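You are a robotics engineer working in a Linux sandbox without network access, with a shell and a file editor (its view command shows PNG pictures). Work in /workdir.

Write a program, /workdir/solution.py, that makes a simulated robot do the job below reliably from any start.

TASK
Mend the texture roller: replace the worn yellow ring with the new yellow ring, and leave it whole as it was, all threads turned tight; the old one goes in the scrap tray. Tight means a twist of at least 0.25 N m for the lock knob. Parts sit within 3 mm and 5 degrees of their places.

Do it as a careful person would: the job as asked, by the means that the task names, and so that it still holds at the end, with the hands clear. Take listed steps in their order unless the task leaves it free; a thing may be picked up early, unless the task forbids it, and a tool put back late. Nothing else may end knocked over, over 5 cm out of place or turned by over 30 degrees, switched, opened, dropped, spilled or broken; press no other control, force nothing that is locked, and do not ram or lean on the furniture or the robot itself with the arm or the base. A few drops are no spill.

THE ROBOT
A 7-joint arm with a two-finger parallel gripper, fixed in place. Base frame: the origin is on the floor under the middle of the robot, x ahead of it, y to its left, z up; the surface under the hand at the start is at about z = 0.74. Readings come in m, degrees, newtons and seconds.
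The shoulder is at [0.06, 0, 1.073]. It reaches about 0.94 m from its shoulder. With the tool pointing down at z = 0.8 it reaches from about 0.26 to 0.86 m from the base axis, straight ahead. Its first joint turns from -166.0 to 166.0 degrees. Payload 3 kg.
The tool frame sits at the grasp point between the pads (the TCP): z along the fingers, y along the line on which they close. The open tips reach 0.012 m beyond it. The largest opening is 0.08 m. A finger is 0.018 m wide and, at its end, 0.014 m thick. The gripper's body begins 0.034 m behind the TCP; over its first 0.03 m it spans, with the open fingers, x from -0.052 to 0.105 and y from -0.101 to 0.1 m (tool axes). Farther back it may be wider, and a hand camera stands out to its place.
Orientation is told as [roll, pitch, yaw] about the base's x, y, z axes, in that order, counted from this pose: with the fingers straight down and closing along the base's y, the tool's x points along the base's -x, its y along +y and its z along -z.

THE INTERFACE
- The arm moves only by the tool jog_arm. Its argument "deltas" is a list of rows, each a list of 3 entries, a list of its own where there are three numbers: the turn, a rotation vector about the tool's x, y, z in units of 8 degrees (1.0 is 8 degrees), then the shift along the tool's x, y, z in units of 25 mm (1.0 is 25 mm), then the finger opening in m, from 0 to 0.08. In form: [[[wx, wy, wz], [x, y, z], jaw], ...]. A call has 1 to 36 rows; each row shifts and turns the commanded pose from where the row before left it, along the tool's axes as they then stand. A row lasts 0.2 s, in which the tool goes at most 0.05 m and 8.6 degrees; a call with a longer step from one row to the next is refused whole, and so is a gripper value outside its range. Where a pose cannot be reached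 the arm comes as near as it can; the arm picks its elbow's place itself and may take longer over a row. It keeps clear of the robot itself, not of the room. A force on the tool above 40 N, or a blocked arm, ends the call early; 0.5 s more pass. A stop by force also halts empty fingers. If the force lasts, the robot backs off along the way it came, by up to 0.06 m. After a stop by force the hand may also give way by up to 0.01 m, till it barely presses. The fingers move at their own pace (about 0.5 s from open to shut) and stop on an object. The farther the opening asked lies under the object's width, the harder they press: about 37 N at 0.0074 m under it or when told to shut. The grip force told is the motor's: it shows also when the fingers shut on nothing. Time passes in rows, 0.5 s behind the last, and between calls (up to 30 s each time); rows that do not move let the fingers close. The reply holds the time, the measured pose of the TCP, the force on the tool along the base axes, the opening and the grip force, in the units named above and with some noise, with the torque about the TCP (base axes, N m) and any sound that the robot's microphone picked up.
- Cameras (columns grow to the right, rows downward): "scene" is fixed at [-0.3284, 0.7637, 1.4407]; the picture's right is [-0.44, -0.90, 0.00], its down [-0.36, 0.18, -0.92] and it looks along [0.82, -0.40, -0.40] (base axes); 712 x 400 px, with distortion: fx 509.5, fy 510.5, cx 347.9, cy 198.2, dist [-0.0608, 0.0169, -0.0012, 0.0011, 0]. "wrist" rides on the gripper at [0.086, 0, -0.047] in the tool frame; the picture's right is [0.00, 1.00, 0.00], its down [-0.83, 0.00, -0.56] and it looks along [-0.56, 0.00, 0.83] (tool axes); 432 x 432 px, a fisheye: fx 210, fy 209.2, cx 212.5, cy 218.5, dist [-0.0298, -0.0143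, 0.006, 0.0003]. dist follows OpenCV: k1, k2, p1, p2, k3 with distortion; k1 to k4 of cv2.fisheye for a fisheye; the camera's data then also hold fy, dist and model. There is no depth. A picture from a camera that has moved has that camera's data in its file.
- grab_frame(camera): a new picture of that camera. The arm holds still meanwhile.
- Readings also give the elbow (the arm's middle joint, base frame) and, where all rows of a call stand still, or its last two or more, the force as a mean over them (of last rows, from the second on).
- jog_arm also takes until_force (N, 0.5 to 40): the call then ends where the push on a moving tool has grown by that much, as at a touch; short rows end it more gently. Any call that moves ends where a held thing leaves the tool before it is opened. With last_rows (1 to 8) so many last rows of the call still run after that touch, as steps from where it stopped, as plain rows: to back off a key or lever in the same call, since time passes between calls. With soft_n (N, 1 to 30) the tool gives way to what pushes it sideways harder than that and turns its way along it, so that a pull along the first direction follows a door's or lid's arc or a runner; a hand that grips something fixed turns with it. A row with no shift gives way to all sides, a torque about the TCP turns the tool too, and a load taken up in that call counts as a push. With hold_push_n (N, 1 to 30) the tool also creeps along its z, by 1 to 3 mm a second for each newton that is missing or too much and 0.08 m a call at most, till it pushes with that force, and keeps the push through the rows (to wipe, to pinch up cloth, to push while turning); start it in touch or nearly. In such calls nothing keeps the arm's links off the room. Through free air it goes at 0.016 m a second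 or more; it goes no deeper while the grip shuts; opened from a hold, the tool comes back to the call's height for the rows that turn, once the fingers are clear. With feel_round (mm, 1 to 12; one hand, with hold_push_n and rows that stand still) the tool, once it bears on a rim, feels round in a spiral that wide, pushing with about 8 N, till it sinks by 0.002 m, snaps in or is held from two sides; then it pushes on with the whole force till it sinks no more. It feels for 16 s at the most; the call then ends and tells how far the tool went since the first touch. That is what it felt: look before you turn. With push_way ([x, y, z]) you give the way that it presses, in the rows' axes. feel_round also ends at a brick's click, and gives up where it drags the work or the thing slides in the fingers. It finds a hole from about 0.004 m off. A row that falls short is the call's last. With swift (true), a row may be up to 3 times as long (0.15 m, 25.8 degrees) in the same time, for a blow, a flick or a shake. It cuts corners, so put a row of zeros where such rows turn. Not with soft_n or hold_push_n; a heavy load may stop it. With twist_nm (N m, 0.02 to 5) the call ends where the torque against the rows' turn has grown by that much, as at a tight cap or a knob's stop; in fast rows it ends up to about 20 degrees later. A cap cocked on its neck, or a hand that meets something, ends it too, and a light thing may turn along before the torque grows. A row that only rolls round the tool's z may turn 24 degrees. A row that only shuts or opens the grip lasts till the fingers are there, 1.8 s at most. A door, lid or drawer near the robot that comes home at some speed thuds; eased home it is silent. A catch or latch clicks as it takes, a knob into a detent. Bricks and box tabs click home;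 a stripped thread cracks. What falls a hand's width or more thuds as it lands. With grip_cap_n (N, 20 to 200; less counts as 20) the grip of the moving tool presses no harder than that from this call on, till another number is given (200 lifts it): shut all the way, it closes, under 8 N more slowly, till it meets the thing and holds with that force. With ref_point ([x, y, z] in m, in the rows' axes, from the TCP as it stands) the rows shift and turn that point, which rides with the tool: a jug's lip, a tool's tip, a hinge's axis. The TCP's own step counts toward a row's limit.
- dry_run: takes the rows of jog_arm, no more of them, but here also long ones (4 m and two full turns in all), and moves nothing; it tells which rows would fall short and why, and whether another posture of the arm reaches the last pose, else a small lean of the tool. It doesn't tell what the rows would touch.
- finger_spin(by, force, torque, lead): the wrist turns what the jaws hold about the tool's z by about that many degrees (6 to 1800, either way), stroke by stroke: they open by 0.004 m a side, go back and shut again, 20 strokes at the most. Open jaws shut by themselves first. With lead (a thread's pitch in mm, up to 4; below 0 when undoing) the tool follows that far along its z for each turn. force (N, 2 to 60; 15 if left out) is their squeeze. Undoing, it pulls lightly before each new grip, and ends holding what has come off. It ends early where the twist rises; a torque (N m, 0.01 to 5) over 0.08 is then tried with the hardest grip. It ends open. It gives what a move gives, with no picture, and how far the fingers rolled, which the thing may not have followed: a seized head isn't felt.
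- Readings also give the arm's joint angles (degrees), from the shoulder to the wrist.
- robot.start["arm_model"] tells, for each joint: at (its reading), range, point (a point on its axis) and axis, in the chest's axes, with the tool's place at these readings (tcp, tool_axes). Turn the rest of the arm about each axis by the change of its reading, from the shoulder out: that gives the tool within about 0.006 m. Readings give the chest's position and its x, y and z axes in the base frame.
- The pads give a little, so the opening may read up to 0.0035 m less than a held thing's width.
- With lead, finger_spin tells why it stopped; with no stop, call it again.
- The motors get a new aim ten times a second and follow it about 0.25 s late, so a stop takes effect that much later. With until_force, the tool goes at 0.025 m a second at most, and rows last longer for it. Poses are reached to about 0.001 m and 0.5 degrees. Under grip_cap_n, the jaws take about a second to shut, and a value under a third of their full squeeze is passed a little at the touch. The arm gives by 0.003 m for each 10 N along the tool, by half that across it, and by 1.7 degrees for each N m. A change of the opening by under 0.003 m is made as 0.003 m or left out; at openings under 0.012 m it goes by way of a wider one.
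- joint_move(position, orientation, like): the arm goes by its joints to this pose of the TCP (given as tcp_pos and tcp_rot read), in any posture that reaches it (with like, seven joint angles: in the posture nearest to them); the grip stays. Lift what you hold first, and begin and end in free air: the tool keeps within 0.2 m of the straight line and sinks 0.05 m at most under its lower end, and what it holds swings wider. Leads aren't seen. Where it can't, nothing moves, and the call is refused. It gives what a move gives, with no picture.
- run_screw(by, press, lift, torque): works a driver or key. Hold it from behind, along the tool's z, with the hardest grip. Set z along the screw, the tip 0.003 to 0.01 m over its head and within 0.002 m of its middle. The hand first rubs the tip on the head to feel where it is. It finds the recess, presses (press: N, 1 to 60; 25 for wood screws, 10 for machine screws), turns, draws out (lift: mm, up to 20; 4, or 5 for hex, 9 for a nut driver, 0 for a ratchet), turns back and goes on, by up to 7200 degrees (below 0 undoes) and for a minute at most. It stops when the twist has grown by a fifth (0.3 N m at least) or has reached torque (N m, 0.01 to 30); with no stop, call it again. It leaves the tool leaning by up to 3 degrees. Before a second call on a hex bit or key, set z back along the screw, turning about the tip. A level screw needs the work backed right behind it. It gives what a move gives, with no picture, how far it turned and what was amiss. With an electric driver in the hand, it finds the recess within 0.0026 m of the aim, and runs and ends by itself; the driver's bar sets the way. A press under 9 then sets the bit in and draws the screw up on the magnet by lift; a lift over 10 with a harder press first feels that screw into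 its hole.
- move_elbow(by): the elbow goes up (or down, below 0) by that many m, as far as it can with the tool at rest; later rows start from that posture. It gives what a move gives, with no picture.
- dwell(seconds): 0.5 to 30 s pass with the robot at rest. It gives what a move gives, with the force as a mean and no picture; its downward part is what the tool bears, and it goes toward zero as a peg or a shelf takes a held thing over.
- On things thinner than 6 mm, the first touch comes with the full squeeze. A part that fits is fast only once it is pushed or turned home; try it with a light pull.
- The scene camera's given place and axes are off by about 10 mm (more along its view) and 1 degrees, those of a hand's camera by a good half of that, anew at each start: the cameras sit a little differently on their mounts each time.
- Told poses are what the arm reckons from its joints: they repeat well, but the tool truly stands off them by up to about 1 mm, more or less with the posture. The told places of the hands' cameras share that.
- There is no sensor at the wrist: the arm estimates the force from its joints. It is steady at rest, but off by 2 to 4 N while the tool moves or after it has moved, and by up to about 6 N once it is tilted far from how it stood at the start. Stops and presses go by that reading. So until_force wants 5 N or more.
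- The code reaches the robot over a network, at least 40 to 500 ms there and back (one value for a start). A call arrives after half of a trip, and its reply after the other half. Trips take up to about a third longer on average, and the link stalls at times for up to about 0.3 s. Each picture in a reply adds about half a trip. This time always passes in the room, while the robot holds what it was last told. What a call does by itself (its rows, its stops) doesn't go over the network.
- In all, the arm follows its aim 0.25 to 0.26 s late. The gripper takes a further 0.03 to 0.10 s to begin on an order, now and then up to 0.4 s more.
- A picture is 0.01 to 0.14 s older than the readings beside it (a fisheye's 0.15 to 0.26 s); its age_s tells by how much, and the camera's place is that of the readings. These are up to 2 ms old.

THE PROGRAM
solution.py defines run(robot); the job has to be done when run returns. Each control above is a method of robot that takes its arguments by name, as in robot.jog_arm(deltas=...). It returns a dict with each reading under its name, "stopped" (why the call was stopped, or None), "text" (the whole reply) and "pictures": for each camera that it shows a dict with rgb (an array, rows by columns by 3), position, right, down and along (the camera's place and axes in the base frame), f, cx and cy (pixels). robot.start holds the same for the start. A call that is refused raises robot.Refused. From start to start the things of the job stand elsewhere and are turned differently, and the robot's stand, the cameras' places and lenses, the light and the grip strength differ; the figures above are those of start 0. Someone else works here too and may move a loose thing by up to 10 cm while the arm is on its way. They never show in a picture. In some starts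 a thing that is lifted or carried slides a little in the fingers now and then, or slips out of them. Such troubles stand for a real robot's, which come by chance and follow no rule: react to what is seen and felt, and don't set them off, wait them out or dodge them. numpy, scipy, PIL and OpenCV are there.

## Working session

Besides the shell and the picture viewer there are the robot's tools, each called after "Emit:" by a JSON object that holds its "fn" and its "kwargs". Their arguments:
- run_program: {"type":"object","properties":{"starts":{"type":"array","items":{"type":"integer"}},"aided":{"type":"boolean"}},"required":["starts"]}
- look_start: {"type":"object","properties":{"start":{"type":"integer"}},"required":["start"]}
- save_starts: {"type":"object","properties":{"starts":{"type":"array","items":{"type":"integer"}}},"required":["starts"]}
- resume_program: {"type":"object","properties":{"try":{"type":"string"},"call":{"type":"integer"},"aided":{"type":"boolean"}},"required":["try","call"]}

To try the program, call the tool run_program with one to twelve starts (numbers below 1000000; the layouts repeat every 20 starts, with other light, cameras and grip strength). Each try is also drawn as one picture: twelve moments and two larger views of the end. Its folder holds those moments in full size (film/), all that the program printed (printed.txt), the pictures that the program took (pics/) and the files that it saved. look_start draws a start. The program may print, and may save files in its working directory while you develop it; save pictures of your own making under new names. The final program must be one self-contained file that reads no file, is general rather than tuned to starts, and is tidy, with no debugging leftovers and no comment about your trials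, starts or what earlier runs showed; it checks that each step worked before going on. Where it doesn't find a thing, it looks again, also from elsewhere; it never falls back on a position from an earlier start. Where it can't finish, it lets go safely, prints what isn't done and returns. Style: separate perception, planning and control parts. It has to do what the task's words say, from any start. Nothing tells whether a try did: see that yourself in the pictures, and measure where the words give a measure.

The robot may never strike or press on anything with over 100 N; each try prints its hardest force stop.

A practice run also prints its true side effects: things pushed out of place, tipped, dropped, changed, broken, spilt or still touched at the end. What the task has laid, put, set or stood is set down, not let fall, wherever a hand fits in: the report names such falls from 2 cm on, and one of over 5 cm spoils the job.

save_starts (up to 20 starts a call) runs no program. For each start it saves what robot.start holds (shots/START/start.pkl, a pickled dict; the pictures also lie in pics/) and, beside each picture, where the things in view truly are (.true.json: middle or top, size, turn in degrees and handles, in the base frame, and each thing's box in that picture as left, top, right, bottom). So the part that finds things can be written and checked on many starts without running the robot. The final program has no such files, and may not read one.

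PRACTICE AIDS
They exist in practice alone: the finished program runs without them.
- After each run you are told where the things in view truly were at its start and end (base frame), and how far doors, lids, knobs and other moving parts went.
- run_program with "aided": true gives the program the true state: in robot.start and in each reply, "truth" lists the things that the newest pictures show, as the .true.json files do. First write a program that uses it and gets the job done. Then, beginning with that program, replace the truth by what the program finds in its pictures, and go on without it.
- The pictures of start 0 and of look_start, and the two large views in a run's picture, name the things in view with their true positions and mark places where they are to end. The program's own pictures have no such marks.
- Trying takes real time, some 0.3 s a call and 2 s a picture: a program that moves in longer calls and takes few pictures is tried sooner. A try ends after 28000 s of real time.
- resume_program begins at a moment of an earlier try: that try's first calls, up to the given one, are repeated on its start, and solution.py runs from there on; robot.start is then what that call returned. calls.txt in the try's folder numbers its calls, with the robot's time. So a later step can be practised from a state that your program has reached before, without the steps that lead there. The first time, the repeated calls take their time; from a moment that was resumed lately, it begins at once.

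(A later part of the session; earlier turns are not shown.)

```bash
cd /workdir && cat src/e_plan.py src/f_choose.py
```

```text
# ======================================================================================
# Planning
# ======================================================================================

def chain(a, b, radius, count):
    """Balls (x, y, z, radius) in a row."""
    return np.c_[np.linspace(a, b, count), np.full(count, radius)]


def prism(outline, half_y, step):
    """Surface points (x, y, z, 0) of an x-z outline that is drawn out along y."""
    outline = np.array(outline, float)
    rim = np.vstack([np.linspace(a, b, int(np.linalg.norm(b - a) / step) + 1, endpoint=False)
                     for a, b in zip(outline, np.roll(outline, -1, 0))])
    inner = (rim + rim.mean(0))[::2] / 2
    slices = np.linspace(-half_y, half_y, 2 * int(half_y / step) + 3)
    return np.array([(x, y, z, 0) for y in slices for x, z in rim]
                    + [(x, y, z, 0) for y in (-half_y, half_y) for x, z in inner])


# The arm's outline: the hand in tool axes, the wrist and forearm from the wrist's centre.
HAND = np.vstack([
    prism([(-.018, -.035), (.018, -.035), (.031, -.085), (.029, -.104), (-.029, -.104),
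           (-.031, -.085)], .102, .017),
    prism([(-.052, -.042), (-.029, -.042), (-.029, -.085), (-.052, -.085)], .022, .022),
    prism([(.108, -.065), (.083, -.084), (.071, -.064), (.095, -.044)], .016, .017),
    chain((.03, 0, -.09), (.08, 0, -.072), .007, 5),
    chain((0, 0, -.125), (0, 0, -.16), .046, 2),
    chain((-.013, -.068, -.122), (.013, -.068, -.122), .024, 2),
    chain((0, .05, -.113), (0, .092, -.113), .018, 3)])
WRIST = np.vstack([chain((.088, 0, .03), (.088, 0, -.055), .048, 4),
                   chain((0, -.01, 0), (.044, -.01, 0), .05, 2)])
FOREARM = np.vstack([chain((0, .03, 0), (0, .08, 0), .056, 3),
                     chain((0, .09, -.05), (0, .075, -.15), .037, 4),
                     chain((0, .045, -.18), (0, 0, -.23), .058, 2),
                     chain((0, 0, -.28), (0, 0, -.34), .065, 2)])
FINGER_BALLS = 6

# The mast on the robot's stand, with the room behind it; and the postures that take a hand
# from behind the robot over the shoulder to the front.
MAST = Block.standing(np.array([-0.65, 0.165, 0.0]), 0.0, (0.5, 0.02), 2.0)
OVER_THE_SHOULDER = np.radians([(140, -75, 0, 115, 0, 140, 70), (20, -75, 0, 115, 0, 140, 20),
                                (20, -20, 0, 125, 0, 75, 20)])


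def least_step(slopes, error):
    """The smallest joint steps that make up for errors of the tool's pose."""
    damped = np.swapaxes(slopes, 1, 2) @ slopes + 1e-5 * np.eye(6)
    return (slopes @ np.linalg.solve(damped, error[..., None]))[..., 0]


class Kinematics:
    """The arm's model. Joint angles are in radians, one posture to a row."""

    def __init__(self, start):
        model, chest = start['arm_model'], np.array(start['chest position'])
        self.at, self.limits = np.radians(model['at']), np.radians(model['range'])
        self.points, self.axes = np.array(model['point']) + chest, unit(model['axis'])
        self.tcp = np.array(model['tcp']) + chest
        self.tool = Rotation.from_matrix(np.array(model['tool_axes']).T).as_matrix()
        self.shoulder = self.points[0]
        self.crosses = [np.cross(np.eye(3), axis) for axis in self.axes]

    def forward(self, q):
        """The tool's place and axes, and a point on and the direction of each joint's axis."""
        turn, shift = np.tile(np.eye(3), (len(q), 1, 1)), np.zeros((len(q), 3))
        points, axes = np.empty((2, len(q), 7, 3))
        for i, cross in enumerate(self.crosses):
            points[:, i], axes[:, i] = turn @ self.points[i] + shift, turn @ self.axes[i]
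            a = (q[:, i] - self.at[i])[:, None, None]
            turn = turn @ (np.eye(3) + np.sin(a) * cross + (1 - np.cos(a)) * (cross @ cross))
            shift = points[:, i] - turn @ self.points[i]
        return turn @ self.tcp + shift, turn @ self.tool, points, axes

    def pose(self, joints):
        """The tool's place and axes in one posture."""
        return tuple(each[0] for each in self.forward(joints[None])[:2])

    def upright(self, joints):
        """The posture near a given one with the tool in the same place, the fingers down."""
        p, axes = self.pose(joints)
        return self.solve(joints[None], p, hand_axes(hand_heading(axes), 0.0))[0][0]

    def solve(self, q, p, axes, rounds=50):
        """Postures near q with the tool at the given poses, and which of them get there."""
        q, p = np.array(q), np.broadcast_to(p, (len(q), 3))
        axes, todo = np.broadcast_to(axes, (len(q), 3, 3)), np.arange(len(q))
        for _ in range(rounds):
            at, has, points, directions = self.forward(q[todo])
            error = np.c_[p[todo] - at, turn_between(has, axes[todo])]
            off = np.linalg.norm(error, axis=1) > 1e-4
            slopes = np.concatenate([np.cross(directions, at[:, None] - points), directions], 2)[off]
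            todo = todo[off]
            if not len(todo):
                break
            step = least_step(slopes, error[off])
            barred = np.where(step < 0, q[todo] <= self.limits[:, 0], q[todo] >= self.limits[:, 1])
            if barred.any():
                step = least_step(slopes * ~barred[..., None], error[off])
            step /= np.maximum(1, np.abs(step).max(1, keepdims=True) / 0.3)
            q[todo] = np.clip(q[todo] + step, *self.limits.T)
        return q, ~np.isin(np.arange(len(q)), todo)

    def follow(self, q, *poses):
        """The postures that the arm takes from q on straight ways through poses, or None."""
        postures = [q[None]]
        for pose in straight_ways([self.pose(q), *poses], 0.015, 4):
            posture, reached = self.solve(postures[-1], *pose, rounds=8)
            if not reached[0]:
                return None
            postures.append(posture)
        return np.vstack(postures)

    def seeds(self, p, axes, swing):
        """Rough postures for poses, with the elbow swung aside by an angle."""
        bearing = heading_of(p - self.shoulder)
        q = np.tile([0.0, 35, swing, 85, 0, 50, 0], (len(p), 1))
        q[:, 0] = bearing - 0.7 * swing
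        q[:, 6] = wrap(bearing - hand_heading(axes) + 225) - 45
        return np.clip(np.radians(q), *self.limits.T)

    def body(self, q, opening, load=()):
        """Centres and radii of the balls that outline the fingers, hand, load and forearm."""
        p, tool, points, axes = self.forward(q)
        sixth = axes[:, 5]
        wrist = np.stack([np.cross(axes[:, 6], sixth), sixth, axes[:, 6]], 2)
        forearm = np.stack([np.cross(sixth, axes[:, 4]), sixth, axes[:, 4]], 2)
        fingers = np.vstack([chain((0, side * (opening / 2 + .008), .004),
                                   (0, side * (opening / 2 + .016), -.028), .01, FINGER_BALLS // 2)
                             for side in (-1, 1)])
        links = ((p, tool, np.vstack([fingers, HAND, *load])), (points[:, 5], wrist, WRIST),
                 (points[:, 5], forearm, FOREARM))
        return (np.concatenate([origin[:, None] + balls[:, :3] @ np.swapaxes(frame, 1, 2)
                                for origin, frame, balls in links], 1),
                np.concatenate([balls[:, 3] for _, _, balls in links]))


@dataclass
class Reach:
    """A planned pose of the tool, with the posture there and at the hover height over it."""
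    p: np.ndarray
    choice: np.ndarray          # heading, lean and whatever else was chosen
    joints: np.ndarray
    hover_joints: np.ndarray
    cost: float
    obstacles: list
    opening: float

    @property
    def hover(self):
        return at_height(self.p, max(self.p[2], HOVER))

    @property
    def axes(self):
        return hand_axes(*self.choice[:2])


HOVER = TABLE + 0.2             # a held part clears the whole roller at this height of the TCP
BERTH, LEAST_GAP = 0.035, 0.002


class Planner:
    """Chooses postures and ways that keep within the joints' ranges and clear of obstacles."""

    def __init__(self, kinematics):
        self.arm = kinematics
        self.random = np.random.default_rng(0)
        self.shunned = []                   # postures in which something went wrong
        self.ranges = np.degrees(kinematics.limits)
        self.ranges[3] = 29, 160            # the elbow neither stretched nor folded
        self.ranges[5, 0] = 2               # the wrist not stretched

    def strain(self, q, obstacles, opening):
        """What postures cost for being awkward or near obstacles; 100 or more is not allowed."""
        angles = np.degrees(q)
        room = np.minimum(angles - self.ranges[:, 0], self.ranges[:, 1] - angles)
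        return ((np.clip(1 - room / 18, 0, None) ** 2).sum(1) + 100 * (room.min(1) < 2.5)
                + (angles[:, 2] / 85) ** 2 + self.crowding(q, obstacles, opening))

    def crowding(self, q, obstacles, opening):
        centres, radii = self.arm.body(q, opening)
        height = (centres[..., 2] - radii)[:, FINGER_BALLS:].min(1) - TABLE
        cost = np.clip(1 - height / 0.008, 0, None) + 100 * (height < LEAST_GAP)
        for obstacle in [MAST, *obstacles]:
            gap = (obstacle.distance(centres) - radii).min(1)
            cost += 2 * np.clip(1 - gap / BERTH, 0, None) ** 2 + 100 * (gap < LEAST_GAP)
        return cost

    def reach(self, joints, choices, place, wish, obstacles, opening, spread=None):
        """The reachable choices, the best first.

        A choice is a row that begins with heading and lean; place(choices) gives the TCP for
        each and wish(choices) a cost. With spread, good choices are also varied by that much.
        """
        choices = np.array(choices, float)
        p, axes = place(choices), hand_axes(*choices.T[:2])
        seeds = np.vstack([np.tile(joints, (len(p), 1))]
                          + [self.arm.seeds(p, axes, swing) for swing in (-45, 0, 45)])
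        bounds = np.r_[-np.inf, choices.min(0)[1:]], np.r_[np.inf, choices.max(0)[1:]]
        choices, kept = np.tile(choices, (4, 1)), np.empty((0, 8 + choices.shape[1]))
        for _ in range(1 if spread is None else 7):
            q, reached = self.arm.solve(seeds, place(choices), hand_axes(*choices.T[:2]))
            q, choices = q[reached], choices[reached]
            if len(q):
                cost = (self.strain(q, obstacles, opening) + wish(choices)
                        + 0.25 * np.linalg.norm(q - joints, axis=1)
                        + sum(2 * (np.abs(q - bad).max(1) < 0.4) for bad in self.shunned))
                kept = np.vstack([kept, np.c_[cost, q, choices]])
                kept = kept[np.argsort(kept[:, 0])]
            if spread is None or not len(kept):
                break
            parents = np.repeat(kept[:40], 8, 0)
            seeds = self.random.normal(parents[:, 1:8], 0.25)
            choices = np.clip(self.random.normal(parents[:, 8:], spread), *bounds)
        given = set()
        for row in kept[kept[:, 0] < 100][:200]:
            q, choice = row[1:8], row[8:]
            if tuple(choice) not in given:
                p = place(choice[None])[0]
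                way = self.arm.follow(q, (at_height(p, max(p[2], HOVER)), hand_axes(*choice[:2])))
                if self.is_free(way, obstacles, opening):
                    given.add(tuple(choice))
                    yield Reach(p, choice, q, way[-1], row[0], obstacles, opening)

    def clear_of_mast(self, joints):
        """Postures that bring an arm which is close to the mast, or behind it, well before it."""
        centres, radii = self.arm.body(joints[None], 0.08)
        gaps, base = MAST.distance(centres), np.radians(np.eye(7)[0])
        if gaps.min() < 0.005:
            return [np.minimum(joints + 65 * base, self.arm.limits[:, 1]), *OVER_THE_SHOULDER]
        return [joints - 25 * base] if (gaps - radii).min() < 0.02 else []

    def is_free(self, way, obstacles, opening):
        return way is not None and self.crowding(way, obstacles, opening).max() < 100

    def keeps_off(self, way, goal, from_table, from_things, load=()):
        centres, radii = self.arm.body(way, goal.opening, load)
        return (centres[..., 2] - radii).min() > TABLE + from_table and all(
            (thing.distance(centres) - radii).min() > from_things for thing in goal.obstacles)

    def leads_to(self, joints, poses, goal, slack):
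        """Whether the way through some poses to a goal is free and ends about as well as planned."""
        way = self.arm.follow(joints, *poses, (goal.p, goal.axes))
        if way is None:
            return False
        strain = self.strain(np.vstack([way[1:], goal.joints]), goal.obstacles, goal.opening)
        return strain[:-1].max() < 100 and strain[-2] < strain[-1] + slack

    def low_route(self, joints, start, end, goal, load):
        """Poses that take a load up to one place and on to another near a goal, or None.

        The route keeps to the height of the lower place for as long as the obstacles allow.
        """
        axes = self.arm.pose(joints)[1]
        lift, turn = self.arm.follow(joints, (start, axes)), turn_between(axes, goal.axes)
        for high in (0, 0.075, 0.14, 0.22, 1) if lift is not None else ():
            ramp = np.minimum(np.array([high, high + 0.04]) / (apart(start, end) + 1e-6), 1)
            shares = [0, *(1 - ramp[::-1] if end[2] > start[2] else ramp), 1]
            route = [(at_height(start + share * (end - start), place[2]),
                      Rotation.from_rotvec(share * turn).as_matrix() @ axes)
                     for share, place in zip(shares, (start, start, end, end))]
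            way = self.arm.follow(lift[-1], *route[1:])
            if (way is not None and self.keeps_off(way, goal, 0.02, 0.012, load) and self.leads_to(
                    lift[-1], route[1:] + [(at_height(goal.p, end[2]), goal.axes)], goal, 1.0)):
                return route
        return None

    def swing(self, joints, goal):
        """Two postures with the fingers down, over the present one and over a goal, between
        which the joints can turn freely; or None."""
        ends = np.array([joints, goal.hover_joints])
        places, axes = self.arm.forward(ends)[:2]
        upright = hand_axes(hand_heading(axes), np.zeros(2))
        radius = apart(places, self.arm.shoulder)[:, None]
        outward = (places - self.arm.shoulder) * [1, 1, 0] / radius
        for farthest, height in product((0.75, 0.65, 0.55), HOVER + np.array([0.04, 0.1, 0.18])):
            vias = places + outward * (np.clip(radius, 0.45, farthest) - radius)
            vias[:, 2] = np.maximum(vias[:, 2], height)
            ways = [self.arm.follow(q, pose) for q, pose in zip(ends, zip(vias, upright))]
            if all(self.is_free(way, goal.obstacles, goal.opening) for way in ways):
                way = np.linspace(ways[0][-1], ways[1][-1], 40)
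                if self.is_free(way, [], goal.opening) and self.keeps_off(way, goal, 0.1, 0.04):
                    return ways[0][-1], ways[1][-1]
        return None


LEAN = 46.0                     # leant this far, the hand reaches past the spindle to any ring
LEAN_RANGE = -30.0, 50.0        # the leans at which the hand can come down to the table
HEADINGS = np.arange(-180.0, 180, 15)


def level_lean(kind, axis):
    """The hand's lean at which a part is upright, from its bore's direction in the tool's axes."""
    lean = np.degrees(np.arctan2(axis[..., 0], -axis[..., 2]))
    return lean if kind.hub else (lean + 80) % 180 - 80


def overreach(lean):
    return np.abs(lean - np.clip(lean, *LEAN_RANGE))


def tips_depth(axes):
    """How far the fingers reach down under the TCP."""
    return 0.012 * np.abs(axes[..., 2, 2]) + 0.009 * np.abs(axes[..., 2, 0])


@dataclass
class Hold:
    """A part in the hand: its middle and bore in the tool's axes."""
    part: Part
    offset: np.ndarray
    axis: np.ndarray

    @classmethod
    def of(cls, part, pose, p, axes):
        return cls(part, (pose.centre - p) @ axes, pose.axis @ axes)

    def pose(self, p, axes):
        return Pose(p + axes @ self.offset, self.part.kind.upward(axes @ self.axis))

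    @property
    def level_lean(self):
        return level_lean(self.part.kind, self.axis)

    @property
    def is_by_faces(self):
        return abs(self.axis[1]) > 0.7

    @property
    def width(self):
        return self.part.kind.height if self.is_by_faces else 2 * self.part.kind.radius

    @property
    def balls(self):
        """The part's outline in the tool's axes."""
        half, radial = self.part.kind.height / 2, circle(self.axis[None], np.ones((1, 3)), 12)[0][0]
        return np.c_[self.offset + (self.part.kind.radius - half / 2) * radial, np.full(12, half)]

    def resting(self, spots, axes):
        """Where the TCP is when the part, or else a fingertip, touches down on a place."""
        p = spots + self.part.kind.clearance(axes @ self.axis)[..., None] * UP - axes @ self.offset
        p[..., 2] = np.maximum(p[..., 2], spots[..., 2] + tips_depth(axes))
        return p


def opening_for(kind, spare=0.014):
    return min(0.08, 2 * kind.radius + spare)


def grip_point(kind, pose, axes):
    """Where the TCP goes to take a part across its middle, clear of what the part lies on."""
    p = pose.centre - 0.004 * axes[..., 2]
    if pose.is_level:
        p[..., 2] = (pose.centre[..., 2] - kind.height / 2 + tips_depth(axes)
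                     + (0.0015 if kind.is_thin else 0.004))
    else:
        p[..., 2] = np.maximum(p[..., 2], TABLE + tips_depth(axes) + 0.002)
    return p


def combine(*options):
    """All rows that take one entry from each of the options."""
    return np.array([np.hstack(row) for row in product(*options)])


class Tactics:
    """Chooses where and how parts are taken and set down."""

    def __init__(self, planner, bench):
        self.planner, self.bench = planner, bench

    def grip(self, joints, part, pose, lean):
        """How to take a flat part with a given lean, or None."""
        return first(self.planner.reach(
            joints, combine(HEADINGS, [lean]),
            lambda rows: grip_point(part.kind, pose, hand_axes(*rows.T)), lambda rows: 0,
            self.bench.obstacles(part), opening_for(part.kind, 0.024)))

    def any_grip(self, joints, part):
        """How to take a loose part, however it lies, so that it can best be righted; or None.

        Where there is little room, the fingers open less and take the part nearer their tips,
        or by its faces if it stands on its edge.
        """
        kind, pose = part.kind, part.pose
        most = 0.0 if kind.is_thin and pose.is_level else 0.006

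        def place(rows):
            axes = hand_axes(*rows.T[:2])
            return grip_point(kind, pose, axes) - rows[:, 2:] * axes[..., 2]

        def wish(rows):
            axis = pose.axis @ hand_axes(*rows.T[:2])
            askew = np.degrees(np.arcsin(np.minimum(np.abs(axis[:, 1]), 1)))
            righting = np.where(askew < 45, 0.15 * overreach(level_lean(kind, axis)), 20)
            askew = np.minimum(askew, 90 - askew)
            return righting + (askew / 5) ** 2 + 100 * (askew > 15) + 200 * rows[:, 2]

        choices = combine(heading_of(pose.axis) + HEADINGS, np.linspace(*LEAN_RANGE, 6), {0, most})
        return first(goal for spare in (0.024, 0.01) for goal in self.planner.reach(
            joints, choices, place, wish, self.bench.obstacles(part), opening_for(kind, spare),
            spread=[5, 3, 0.001]))

    def spots(self, joints, part, lean):
        """Free places on the table from which a part can be taken with a lean, the best first."""
        bench, given = self.bench, []
        spots, room = bench.places[::6, ::6].reshape(-1, 3), bench.room[::6, ::6].ravel()
        spare = np.min([apart(spots, bench.tray.centre) - 0.16] + [
            apart(spots, other.pose.centre) - (0.12 if other is bench.new else 0.095)
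            for other in bench.others(part)], 0)
        far = apart(spots, bench.axis)
        cost = 2 * far + (far > 0.3) + 6 * np.maximum(0.11 - room, 0) + 2 * (spare < 0)
        good = ((room > 0.05) & (far > 0.12) & (spare > -0.025)
                & (apart(spots, self.planner.arm.shoulder) < 0.9))
        if not good.any():
            return
        heading = hand_heading(self.planner.arm.pose(joints)[1])
        goals = self.planner.reach(
            joints, combine(heading + np.arange(-90, 91, 45), [lean], np.c_[spots, cost][good]),
            lambda rows: grip_point(part.kind, Pose(rows[:, 2:5] + part.kind.height / 2 * UP, UP),
                                    hand_axes(*rows.T[:2])),
            lambda rows: rows[:, 5], bench.obstacles(part), opening_for(part.kind, 0.024))
        for spot in (goal.choice[2:5] for goal in goals):
            if all(apart(spot, other) > 0.06 for other in given):
                given.append(spot)
                yield spot

    def carry(self, joints, hold, spot):
        """The best ways to set the held part on a place.

        It is set upright if the hand can lean nearly that far, else on its edge.
        """
        best = 10.0 if hold.is_by_faces else hold.level_lean
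        if overreach(best) > 35:
            best -= 90 * np.sign(best)
        leans = {np.clip(best, LEAN_RANGE[0] + less, LEAN_RANGE[1] - less / 2) for less in (0, 5, 10)}
        heading = hand_heading(self.planner.arm.pose(joints)[1])
        return list(islice(self.planner.reach(
            joints, combine(heading + HEADINGS, leans),
            lambda rows: hold.resting(spot, hand_axes(*rows.T)),
            lambda rows: 0.15 * np.abs(rows[:, 1] - best),
            self.bench.obstacles(), opening_for(hold.part.kind)), 10))
```

```bash
cd /workdir && ls runs | tail -30; cat dev/lg.sh; cat dev/drv_log.py; cat dev/drv_probe.py; for s in 315 319 233 330 305; do echo == $s; grep -v '^\s*\[' runs/028_start$s/printed.txt | grep -v '^#' | cut -c1-150 | tail -30; done
```

```text
016_start216
016_start217
016_start219
018_start214
018_start234
019_start201
019_start211
019_start213
019_start214
019_start221
019_start225
019_start230
019_start233
019_start234
019_start274
020_start221
021_start221
022_start221
023_start221
024_start221
025_start214
028_start221
028_start233
028_start274
028_start305
028_start315
028_start319
028_start330
028_start374
029_start319
#!/bin/bash
# lg.sh run first last : condensed log between call numbers
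awk -v a=$2 -v b=$3 '/^[0-9]+ /{n=$1} n>=a && n<=b' /workdir/runs/$1/log.txt | sed "s/mean force: \[[^]]*\]//; s/the force on the tool changed by as much as was asked[^|]*/FORCE/; s/jog_ar //; s/{'until_force': \([0-9]*\)}/uf\1/; s/, /,/g" | grep -v "^-- call" | cut -c1-${4:-160}


# ---- practice logging ----
import pickle, time, builtins, traceback, sys
LOG=open('log.txt','w'); np.set_printoptions(precision=4,suppress=True,linewidth=250,legacy='1.25')
def log(*a): builtins.print(*a,file=LOG,flush=True)
def print(*a):
    log('##',*a); t=' '.join(map(str,a))
    if 'trouble' in t or 'done' in t or 'slipped' in t or 'INJECT' in t: builtins.print(t)
STATE={'n':0,'pic':0,'truth':None,'job':None}
class Spy:
    def __init__(s,r): s._r=r; s.start=r.start; s.Refused=r.Refused
    def __getattr__(s,name):
        def f(**k):
            STATE['n']+=1
            try: o=getattr(s._r,name)(**k)
            except s.Refused as e: log(STATE['n'],name,'REFUSED',e); raise
            if name=='grab_frame':
                STATE['truth']=o.get('truth'); return o
            if name=='dwell': return o
            a={x:y for x,y in k.items() if x not in('deltas','like','orientation','position','push_way')}
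            extra=[l for l in o['text'].split('\n') if not l.startswith(('t:','tcp','ft_','width','finger_f','joint','elbow','chest','stopped','done'))]
            log(STATE['n'],name[:6],len(k.get('deltas',[])),a or '','t%.0f'%o['t'],o['tcp_pos'],o['tcp_rot'],'F',o['ft_force'],'w',o['width'],(o['stopped'] or '')[:150],'|'.join(extra)[:260],np.round(o['joint angles']) if name in('finger_spin','joint_move') else '')
            return o
        return f
_picture=Arm.picture
def picture(self,camera='wrist'):
    v=_picture(self,camera); STATE['pic']+=1; j=STATE['job']
    d=dict(v.__dict__); d['rgb']=np.uint8(v.rgb); d['clear']=np.uint8(v.clear)
    pickle.dump((d,STATE['truth'],j.hold and (j.hold.part.name,j.hold.offset,j.hold.axis)),open('v%03d.pkl'%STATE['n'],'wb')); log(STATE['n'],'PICTURE',np.degrees(self.joints).round())
    return v
Arm.picture=picture
def terr(c):
    T=[t for t in STATE['truth'] or [] if 'centre' in t]
    if not T: return ''
    t=min(T,key=lambda t:np.linalg.norm(np.array(t['centre'])-c)); return '%s err %s tilt %s'%(t['name'],((c-t['centre'])*1e3).round(1),t.get('tilt'))
def spy(name,show,owner=None):
    f=getattr(owner,name) if owner else globals()[name]
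    def g(*a,**k):
        t=time.process_time(); r=f(*a,**k); t=time.process_time()-t; s=show(r,*a,**k)
        if s: log('    ',name,s,'(%.0fs)'%t if t>2 else '')
        return r
    if owner: setattr(owner,name,g)
    else: globals()[name]=g
def pstr(p): return p and '%s tilt %.0f %s'%(p.centre,p.tilt,terr(p.centre))
def show_fit(r,views,kind,pose,shift,rise=0,tilt=0):
    who=sys._getframe(2).f_code.co_name
    if who=='confirm' and r[1]>0.45 or who in('<listcomp>','<genexpr>','spot_part') and sys._getframe(3).f_code.co_name!='pin_down': return ''
    return '%s %s %.2f moved %s tilt %.1f %s'%(who,kind.colour,r[1],((r[0].centre-pose.centre)*1e3).round(1),r[0].tilt,terr(r[0].centre))
spy('fit_disc',show_fit)
spy('find_stud',lambda r,v,a:str(((r-a)*1e3).round(2)))
spy('find_tray',lambda r,*a:'None' if r is None else '%s %.1f'%(r.centre,r.heading))
spy('calibrate',lambda r,v:'%s %s'%((r[0][:3]*1e3).round(2),np.degrees(r[0][3:]).round(2)))
spy('fingertip_shift',lambda r,*a:'None' if r is None else str((r*1e3).round(2)))
spy('spot_part',lambda r,b,v,part,*a,**k:'%s: %s'%(part.name,[pstr(p) for p in r[:3]]),Bench)
spy('pin_down',lambda r,b,v,part,g:'%s %s %s'%(part.name,r,pstr(part.pose)),Bench)
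spy('knob_is_home',lambda r,*a:str(r),Bench)
_reach=Planner.reach
def reach(self,*a,**k):
    who=sys._getframe(2).f_code.co_name; n=0
    for g in _reach(self,*a,**k):
        n+=1; log('     plan',who,'%s cost %.2f %s %s'%(g.choice[:3].round(3),g.cost,g.p.round(3),np.degrees(g.joints).round())); yield g
    if not n: log('     plan',who,'NONE')
Planner.reach=reach
spy('low_route',lambda r,*a:'None' if r is None else ' '.join(str(p.round(3)) for p,_ in r),Planner)
spy('blend',lambda r,e,s,eye:'%s %s'%(((r-e)*1e3).round(1),terr(r)))
_next=Job.next_step
def next_step(self):
    log('-- call',STATE['n']); return _next(self)
Job.next_step=next_step
_survey=Skills.survey
def survey(self):
    _survey(self)
    try: pickle.dump(plain(self.bench),open('bench.pkl','wb'))
    except Exception as e: log('no bench dump',e)
def plain(b):
    return dict(axis=b.axis,fixed=[(type(f).__name__,f.__dict__) for f in b.fixed],places=b.places,room=b.room,tray=b.tray and b.tray.__dict__,new=b.new.pose and b.new.pose.__dict__)
Skills.survey=survey
def run(robot):
    STATE['job']=job=Job(Spy(robot))
    try:
        left=job.work(); job.leave(); print('done' if left is None else f'not done: {left}')
    except Exception: log(traceback.format_exc()); raise

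def run(robot):
    def show(tag):
        r=robot.grab_frame(camera='wrist'); cv2.imwrite(f'{tag}.png',r['pictures']['wrist']['rgb'][...,::-1])
        print(tag,[(t['centre'],t.get('tilt'),t.get('yaw')) for t in r['truth'] if t['name']=='lock knob'])
    def say(r): print(r['t'],r['tcp_pos'],r['tcp_rot'],r['joint angles'][2::4],r['width'],r['ft_force'],r['ft_torque'],r['stopped'],[l for l in r['text'].split('\n') if 'heard' in l])
    say(robot.start|{'text':'','stopped':None}); show('a')
    for k,a in enumerate((-33,-33,-33,-33,85,85,85)):
        r=robot.jog_arm(deltas=[[[0,0,a/8/8],[0,0,0],0.0]]*8,hold_push_n=8); say(r); show(f'c{k}')
== 315
  trouble: a place to look from is out of reach
  trouble: a place to look from is out of reach
  trouble: a place to look from is out of reach
  the lock knob has slipped out of the fingers
  trouble: the hand did not get to its place
  the lock knob has slipped out of the fingers
  trouble: the hand did not get to its place
  trouble: the hand did not get to its place
  trouble: the hand did not get to its place
  trouble: the hand did not get to its place
  trouble: the hand did not get to its place
  trouble: the hand did not get to its place
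not done: lay the lock knob down
== 319
  the lock knob has slipped out of the fingers
  trouble: the hand did not get to its place
  trouble: the hand did not get to its place
  trouble: the hand did not get to its place
  the lock knob has slipped out of the fingers
  trouble: the hand did not get to its place
  the lock knob has slipped out of the fingers
  trouble: the hand did not get to its place
  trouble: the hand did not get to its place
  the lock knob has slipped out of the fingers
  the lock knob has slipped out of the fingers
  trouble: the hand did not get to its place
  trouble: the hand did not get to its place
  the lock knob has slipped out of the fingers
  the lock knob has slipped out of the fingers
done
== 233
  the lock knob has slipped out of the fingers
  the lock knob has slipped out of the fingers
  trouble: the hand did not get to its place
done
== 330
  the green ring has slipped out of the fingers
  the new yellow ring has slipped out of the fingers
  trouble: the hand did not get to its place
  the lock knob has slipped out of the fingers
  trouble: the hand did not get to its place
done
== 305
  the lock knob has slipped out of the fingers
  the worn yellow ring has slipped out of the fingers
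  trouble: there is no free way
  trouble: there is no free way
  trouble: there is no free way
  trouble: there is no free way
  trouble: there is no free way
not done: put the worn yellow ring in the scrap tray
```

```bash
cd /workdir && grep -n '^##' runs/028_start315/log.txt | tail -30; echo; L=$(grep -n 'put on the lock knob' runs/028_start315/log.txt | head -1 | cut -d: -f1); tail -n +$L runs/028_start315/log.txt | sed "s/mean force: \[[^]]*\]//; s/the force on the tool changed by as much as was asked[^|]*/FORCE/; s/jog_ar //; s/{'until_force': \([0-9]*\)}/uf\1/; s/, /,/g" | grep -v "plan " | cut -c1-230 | head -110
```

```text
249:## take off the worn yellow ring
305:## put the worn yellow ring in the scrap tray
333:## put on the new yellow ring
455:## put on the new yellow ring
488:## put on the middle spacer
519:## put on the green ring
549:## put on the top spacer
580:## put on the upper red ring
611:## put on the end flange
643:## put on the lock knob
672:##   the lock knob has slipped out of the fingers
674:## look for the lock knob
694:## lay the lock knob straight
715:##   trouble: the hand did not get to its place
717:## lay the lock knob down
737:##   the lock knob has slipped out of the fingers
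739:## look for the lock knob
759:## lay the lock knob straight
785:##   trouble: the hand did not get to its place
787:## lay the lock knob down
805:##   trouble: the hand did not get to its place
807:## lay the lock knob down
825:##   trouble: the hand did not get to its place
827:## lay the lock knob down
844:##   trouble: the hand did not get to its place
846:## lay the lock knob down
863:##   trouble: the hand did not get to its place
865:## lay the lock knob down
882:##   trouble: the hand did not get to its place
888:## not done: lay the lock knob down

## put on the lock knob
260 2  t822 [0.3204,-0.7453,0.9392] [0.1,45.8,165.0] F [0.7,-1.1,-2.2] w 0.0623   
261 13  t825 [0.1391,-0.7637,0.8162] [-0.1,0.1,-164.8] F [0.7,0.1,-0.9] w 0.0623   
263 PICTURE [-64.  65. -33.  63.  34.  62.  67.]
     fit_disc confirm black 0.18 moved [-0.1  0.1  0. ] tilt 180.0 lock knob err [ 2.5 -0.1  0. ] tilt 0 
264 16 uf6 t834 [0.1408,-0.7631,0.7566] [-0.1,0.1,-164.8] F [0.9,0.4,1.0] w 0.0623   
265 1 {'grip_cap_n': 40} t835 [0.1408,-0.7633,0.7568] [-0.2,-0.3,-164.8] F [1.1,0.4,3.0] w 0.0384   
     low_route None 
     low_route None 
     low_route [ 0.141 -0.763  0.817] [ 0.141 -0.763  0.817] [ 0.171 -0.764  0.937] [ 0.246 -0.767  0.937] 
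266 11  t839 [0.2465,-0.7679,0.9357] [-0.3,-0.4,-164.8] F [0.7,0.7,-1.7] w 0.0384   
268 PICTURE [-60.  63. -36.  47.  32.  78.  78.]
     fit_disc look_at_hold black 0.48 moved [-0.6 -0.2 -0.3] tilt 1.8 lock knob err [-0.1 -1.9 -1.3] tilt 0 (3s)
     blend [-0.8 -0.4  0. ] lock knob err [ 2.9 -0.9  0.4] tilt 0 
     find_stud [0. 0. 0.] 
269 4  t848 [0.3244,-0.7461,0.9181] [-0.1,-0.3,-164.4] F [-0.1,-1.0,0.2] w 0.0384   
270 16 uf6 t851 [0.3242,-0.7453,0.9086] [-0.2,-0.4,-164.5] F [0.4,-1.9,0.1] w 0.0384 stopped in row 11: FORCE
271 30 {'hold_push_n': 8,'soft_n': 6} t858 [0.2988,-0.7618,0.9038] [-0.3,0.7,37.2] F [-4.1,-0.8,-0.1] w 0.0 stopped in row 27: the force on the tool passed its limit at 43 N (the readings are from after the stop); the commanded po
##   the lock knob has slipped out of the fingers
-- call 271
## look for the lock knob
272 1  t859 [0.3001,-0.7614,0.9046] [-0.4,0.6,37.3] F [1.0,-0.3,0.3] w 0.0649  |stops so far: 1,the hardest at 43 N 
273 2  t860 [0.3004,-0.7616,0.9401] [-0.3,0.6,37.3] F [1.4,-0.2,-0.9] w 0.0649  stops so far: 1,the hardest at 43 N 
274 5  t862 [0.3339,-0.7362,1.0229] [-0.1,34.6,37.1] F [0.2,1.1,-0.4] w 0.0798  stops so far: 1,the hardest at 43 N 
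276 PICTURE [-50.  47. -22.  64. -20.  66. -93.]
     spot_part lock knob: ['[ 0.3231 -0.7466  0.902 ] tilt 0 lock knob err [ 1.1 -0.6  0. ] tilt 0','[ 0.3237 -0.7458  0.893 ] tilt 0 lock knob err [ 1.7  0.2 -9. ] tilt 0','[ 0.322  -0.7468  0.911 ] tilt 0 lock knob err [-0.  -0.
277 3  t876 [0.3215,-0.6872,0.9753] [-0.5,35.0,22.0] F [0.2,0.0,-0.2] w 0.0798  stops so far: 1,the hardest at 43 N 
279 PICTURE [-45.  44. -24.  74. -20.  68. -77.]
280 3  t880 [0.3234,-0.7691,0.9758] [-0.4,34.9,37.3] F [-0.1,0.0,-1.2] w 0.0798  stops so far: 1,the hardest at 43 N 
282 PICTURE [-54.  56. -21.  55. -19.  64. -94.]
283 3  t883 [0.4035,-0.7384,0.975] [-0.2,35.0,52.2] F [-0.2,0.8,-0.9] w 0.0798  stops so far: 1,the hardest at 43 N 
285 PICTURE [ -48.   52.  -18.   63.  -22.   56. -100.]
     fit_disc pin_down black 0.50 moved [ 0.1  0.5 -1. ] tilt 0.4 lock knob err [ 1.2 -0.1 -1. ] tilt 0 (7s)
     fit_disc pin_down black 0.30 moved [ 0.1 -0.   5.4] tilt 179.3 lock knob err [ 1.2 -0.1  4.4] tilt 0 (7s)
     pin_down lock knob True [ 0.3232 -0.7461  0.901 ] tilt 0 lock knob err [ 1.2 -0.1 -1. ] tilt 0 (20s)
-- call 285
## lay the lock knob straight
286 4  t909 [0.3262,-0.7448,0.9703] [0.0,34.7,40.4] F [-0.5,1.6,-0.6] w 0.0637  stops so far: 1,the hardest at 43 N 
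288 PICTURE [-51.  49. -21.  68. -21.  58. -94.]
     fit_disc confirm black 0.24 moved [ 0.7  0.6 -0. ] tilt 180.0 lock knob err [ 2.   0.6 -1. ] tilt 0 
289 15 uf6 t917 [0.3263,-0.7451,0.9097] [0.1,34.7,40.5] F [0.8,0.8,2.0] w 0.0637  stops so far: 1,the hardest at 43 N 
290 1  t918 [0.3247,-0.7443,0.9106] [-0.4,35.1,40.2] F [0.8,-0.5,-0.3] w 0.0637  stops so far: 1,the hardest at 43 N 
291 1 {'grip_cap_n': 40} t920 [0.3246,-0.7444,0.9106] [-0.3,35.1,40.3] F [1.1,-0.4,-0.1] w 0.0391  |stops so far: 1,the hardest at 43 N 
     low_route [ 0.324 -0.744  0.935] [ 0.192 -0.698  0.935] [ 0.164 -0.688  0.82 ] [ 0.164 -0.688  0.82 ] 
292 10  t928 [0.3249,-0.744,0.9185] [0.3,34.9,41.6] F [3.4,-3.5,-3.7] w 0.0382 stopped in row 3: the force on the tool passed its limit at 51 N (the readings are from after the stop); the commanded pose is now the measured one sto
##   trouble: the hand did not get to its place
-- call 292
## lay the lock knob down
     low_route None 
     low_route None 
     low_route None 
     low_route None 
     low_route None 
     low_route None 
     low_route [ 0.325 -0.744  0.935] [ 0.193 -0.698  0.935] [ 0.164 -0.688  0.82 ] [ 0.164 -0.688  0.82 ] 
293 10  t939 [0.3243,-0.7428,0.9263] [-0.9,34.4,42.8] F [-0.4,0.1,-0.4] w 0.0 stopped in row 3: the force on the tool passed its limit at 41 N (the readings are from after the stop); the commanded pose is now the measured one stop
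##   the lock knob has slipped out of the fingers
-- call 293
## look for the lock knob
294 1  t940 [0.3238,-0.7433,0.9253] [-0.4,34.7,43.1] F [1.2,0.1,-1.2] w 0.0649  |stops so far: 3,the hardest at 51 N 
295 1  t941 [0.3236,-0.7432,0.939] [-0.5,34.7,43.1] F [0.3,0.7,-0.2] w 0.0649  stops so far: 3,the hardest at 51 N 
296 4  t943 [0.3545,-0.7138,1.0204] [0.6,35.1,43.4] F [-0.7,0.3,-0.2] w 0.0798  stops so far: 3,the hardest at 51 N 
298 PICTURE [-47.  42. -21.  73. -23.  60. -94.]
     spot_part lock knob: ['[ 0.3237 -0.7464  0.893 ] tilt 0 lock knob err [ 1.7 -0.4 -9. ] tilt 0','[ 0.3236 -0.7461  0.902 ] tilt 0 lock knob err [ 1.6 -0.1  0. ] tilt 0','[ 0.3225 -0.7454  0.911 ] tilt 0 lock knob err [0.5 0.6 
299 3  t962 [0.3081,-0.7558,0.9645] [0.4,35.0,43.4] F [0.8,2.4,1.0] w 0.0798  stops so far: 3,the hardest at 51 N 
301 PICTURE [-53.  49. -21.  70. -22.  54. -96.]
302 3  t965 [0.391,-0.7489,0.9637] [0.7,35.0,58.2] F [-0.1,0.1,-1.2] w 0.0798  stops so far: 3,the hardest at 51 N 
304 PICTURE [ -51.   51.  -17.   66.  -24.   50. -104.]
305 3  t968 [0.3843,-0.6655,0.9635] [0.3,35.1,42.9] F [0.5,0.4,-0.2] w 0.0798  stops so far: 3,the hardest at 51 N 
307 PICTURE [-41.  40. -21.  83. -26.  55. -86.]
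     fit_disc pin_down black 0.51 moved [-0.6  0.2  8.3] tilt 1.7 lock knob err [ 1.1 -0.2 -0.7] tilt 0 (10s)
     fit_disc pin_down black 0.30 moved [ 0.3 -0.1  5.5] tilt 178.1 lock knob err [ 1.4 -0.3  4.8] tilt 0 (8s)
     pin_down lock knob True [ 0.3231 -0.7462  0.9013] tilt 0 lock knob err [ 1.1 -0.2 -0.7] tilt 0 (23s)
-- call 307
## lay the lock knob straight
308 6  t996 [0.3243,-0.745,0.9691] [0.4,40.9,44.3] F [0.7,1.5,-1.2] w 0.0637  stops so far: 3,the hardest at 51 N 
310 PICTURE [-48.  48. -24.  73. -28.  53. -91.]
     fit_disc confirm black 0.27 moved [0.4 0.3 0. ] tilt 180.0 lock knob err [ 1.5  0.5 -0.7] tilt 0 
311 15 uf6 t1004 [0.3249,-0.745,0.9099] [0.3,41.0,44.2] F [0.5,1.7,0.0] w 0.0637  stops so far: 3,the hardest at 51 N 
312 1  t1005 [0.3251,-0.7435,0.91] [0.3,41.0,44.2] F [0.2,1.3,0.0] w 0.0637  stops so far: 3,the hardest at 51 N 
313 1 {'grip_cap_n': 40} t1006 [0.3253,-0.7436,0.9101] [-0.1,40.7,44.0] F [0.5,1.0,-0.6] w 0.0384  |stops so far: 3,the hardest at 51 N 
     low_route None 
     low_route None 
     low_route None 
     low_route None 
     low_route None 
     low_route [ 0.325 -0.743  0.934] [ 0.193 -0.697  0.934] [ 0.166 -0.688  0.819] [ 0.166 -0.688  0.819] 
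314 10  t1016 [0.3254,-0.7436,0.9111] [1.0,40.4,45.2] F [1.2,-1.8,-1.8] w 0.0384 stopped in row 3: the force on the tool passed its limit at 47 N (the readings are from after the stop); the commanded pose is now the measured one s
##   trouble: the hand did not get to its place
-- call 314
## lay the lock knob down
     low_route None 
     low_route None 
     low_route None 
     low_route None 
     low_route None 
     low_route [ 0.325 -0.744  0.934] [ 0.193 -0.698  0.934] [ 0.166 -0.688  0.819] [ 0.166 -0.688  0.819] 
315 10  t1026 [0.3254,-0.7436,0.9116] [1.4,40.0,45.7] F [3.0,-3.8,-4.3] w 0.0384 stopped in row 3: the force on the tool passed its limit at 42 N (the readings are from after the stop); the commanded pose is now the measured one s
##   trouble: the hand did not get to its place
-- call 315
## lay the lock knob down
     low_route None 
     low_route None 
     low_route None 
     low_route None 
     low_route None 
     low_route [ 0.325 -0.744  0.934] [ 0.193 -0.698  0.934] [ 0.166 -0.688  0.819] [ 0.166 -0.688  0.819] 
316 10  t1036 [0.3252,-0.7437,0.9118] [1.7,39.7,46.3] F [2.8,-4.2,-3.1] w 0.0384 stopped in row 3: the force on the tool passed its limit at 44 N (the readings are from after the stop); the commanded pose is now the measured one s
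##   trouble: the hand did not get to its place
-- call 316
```

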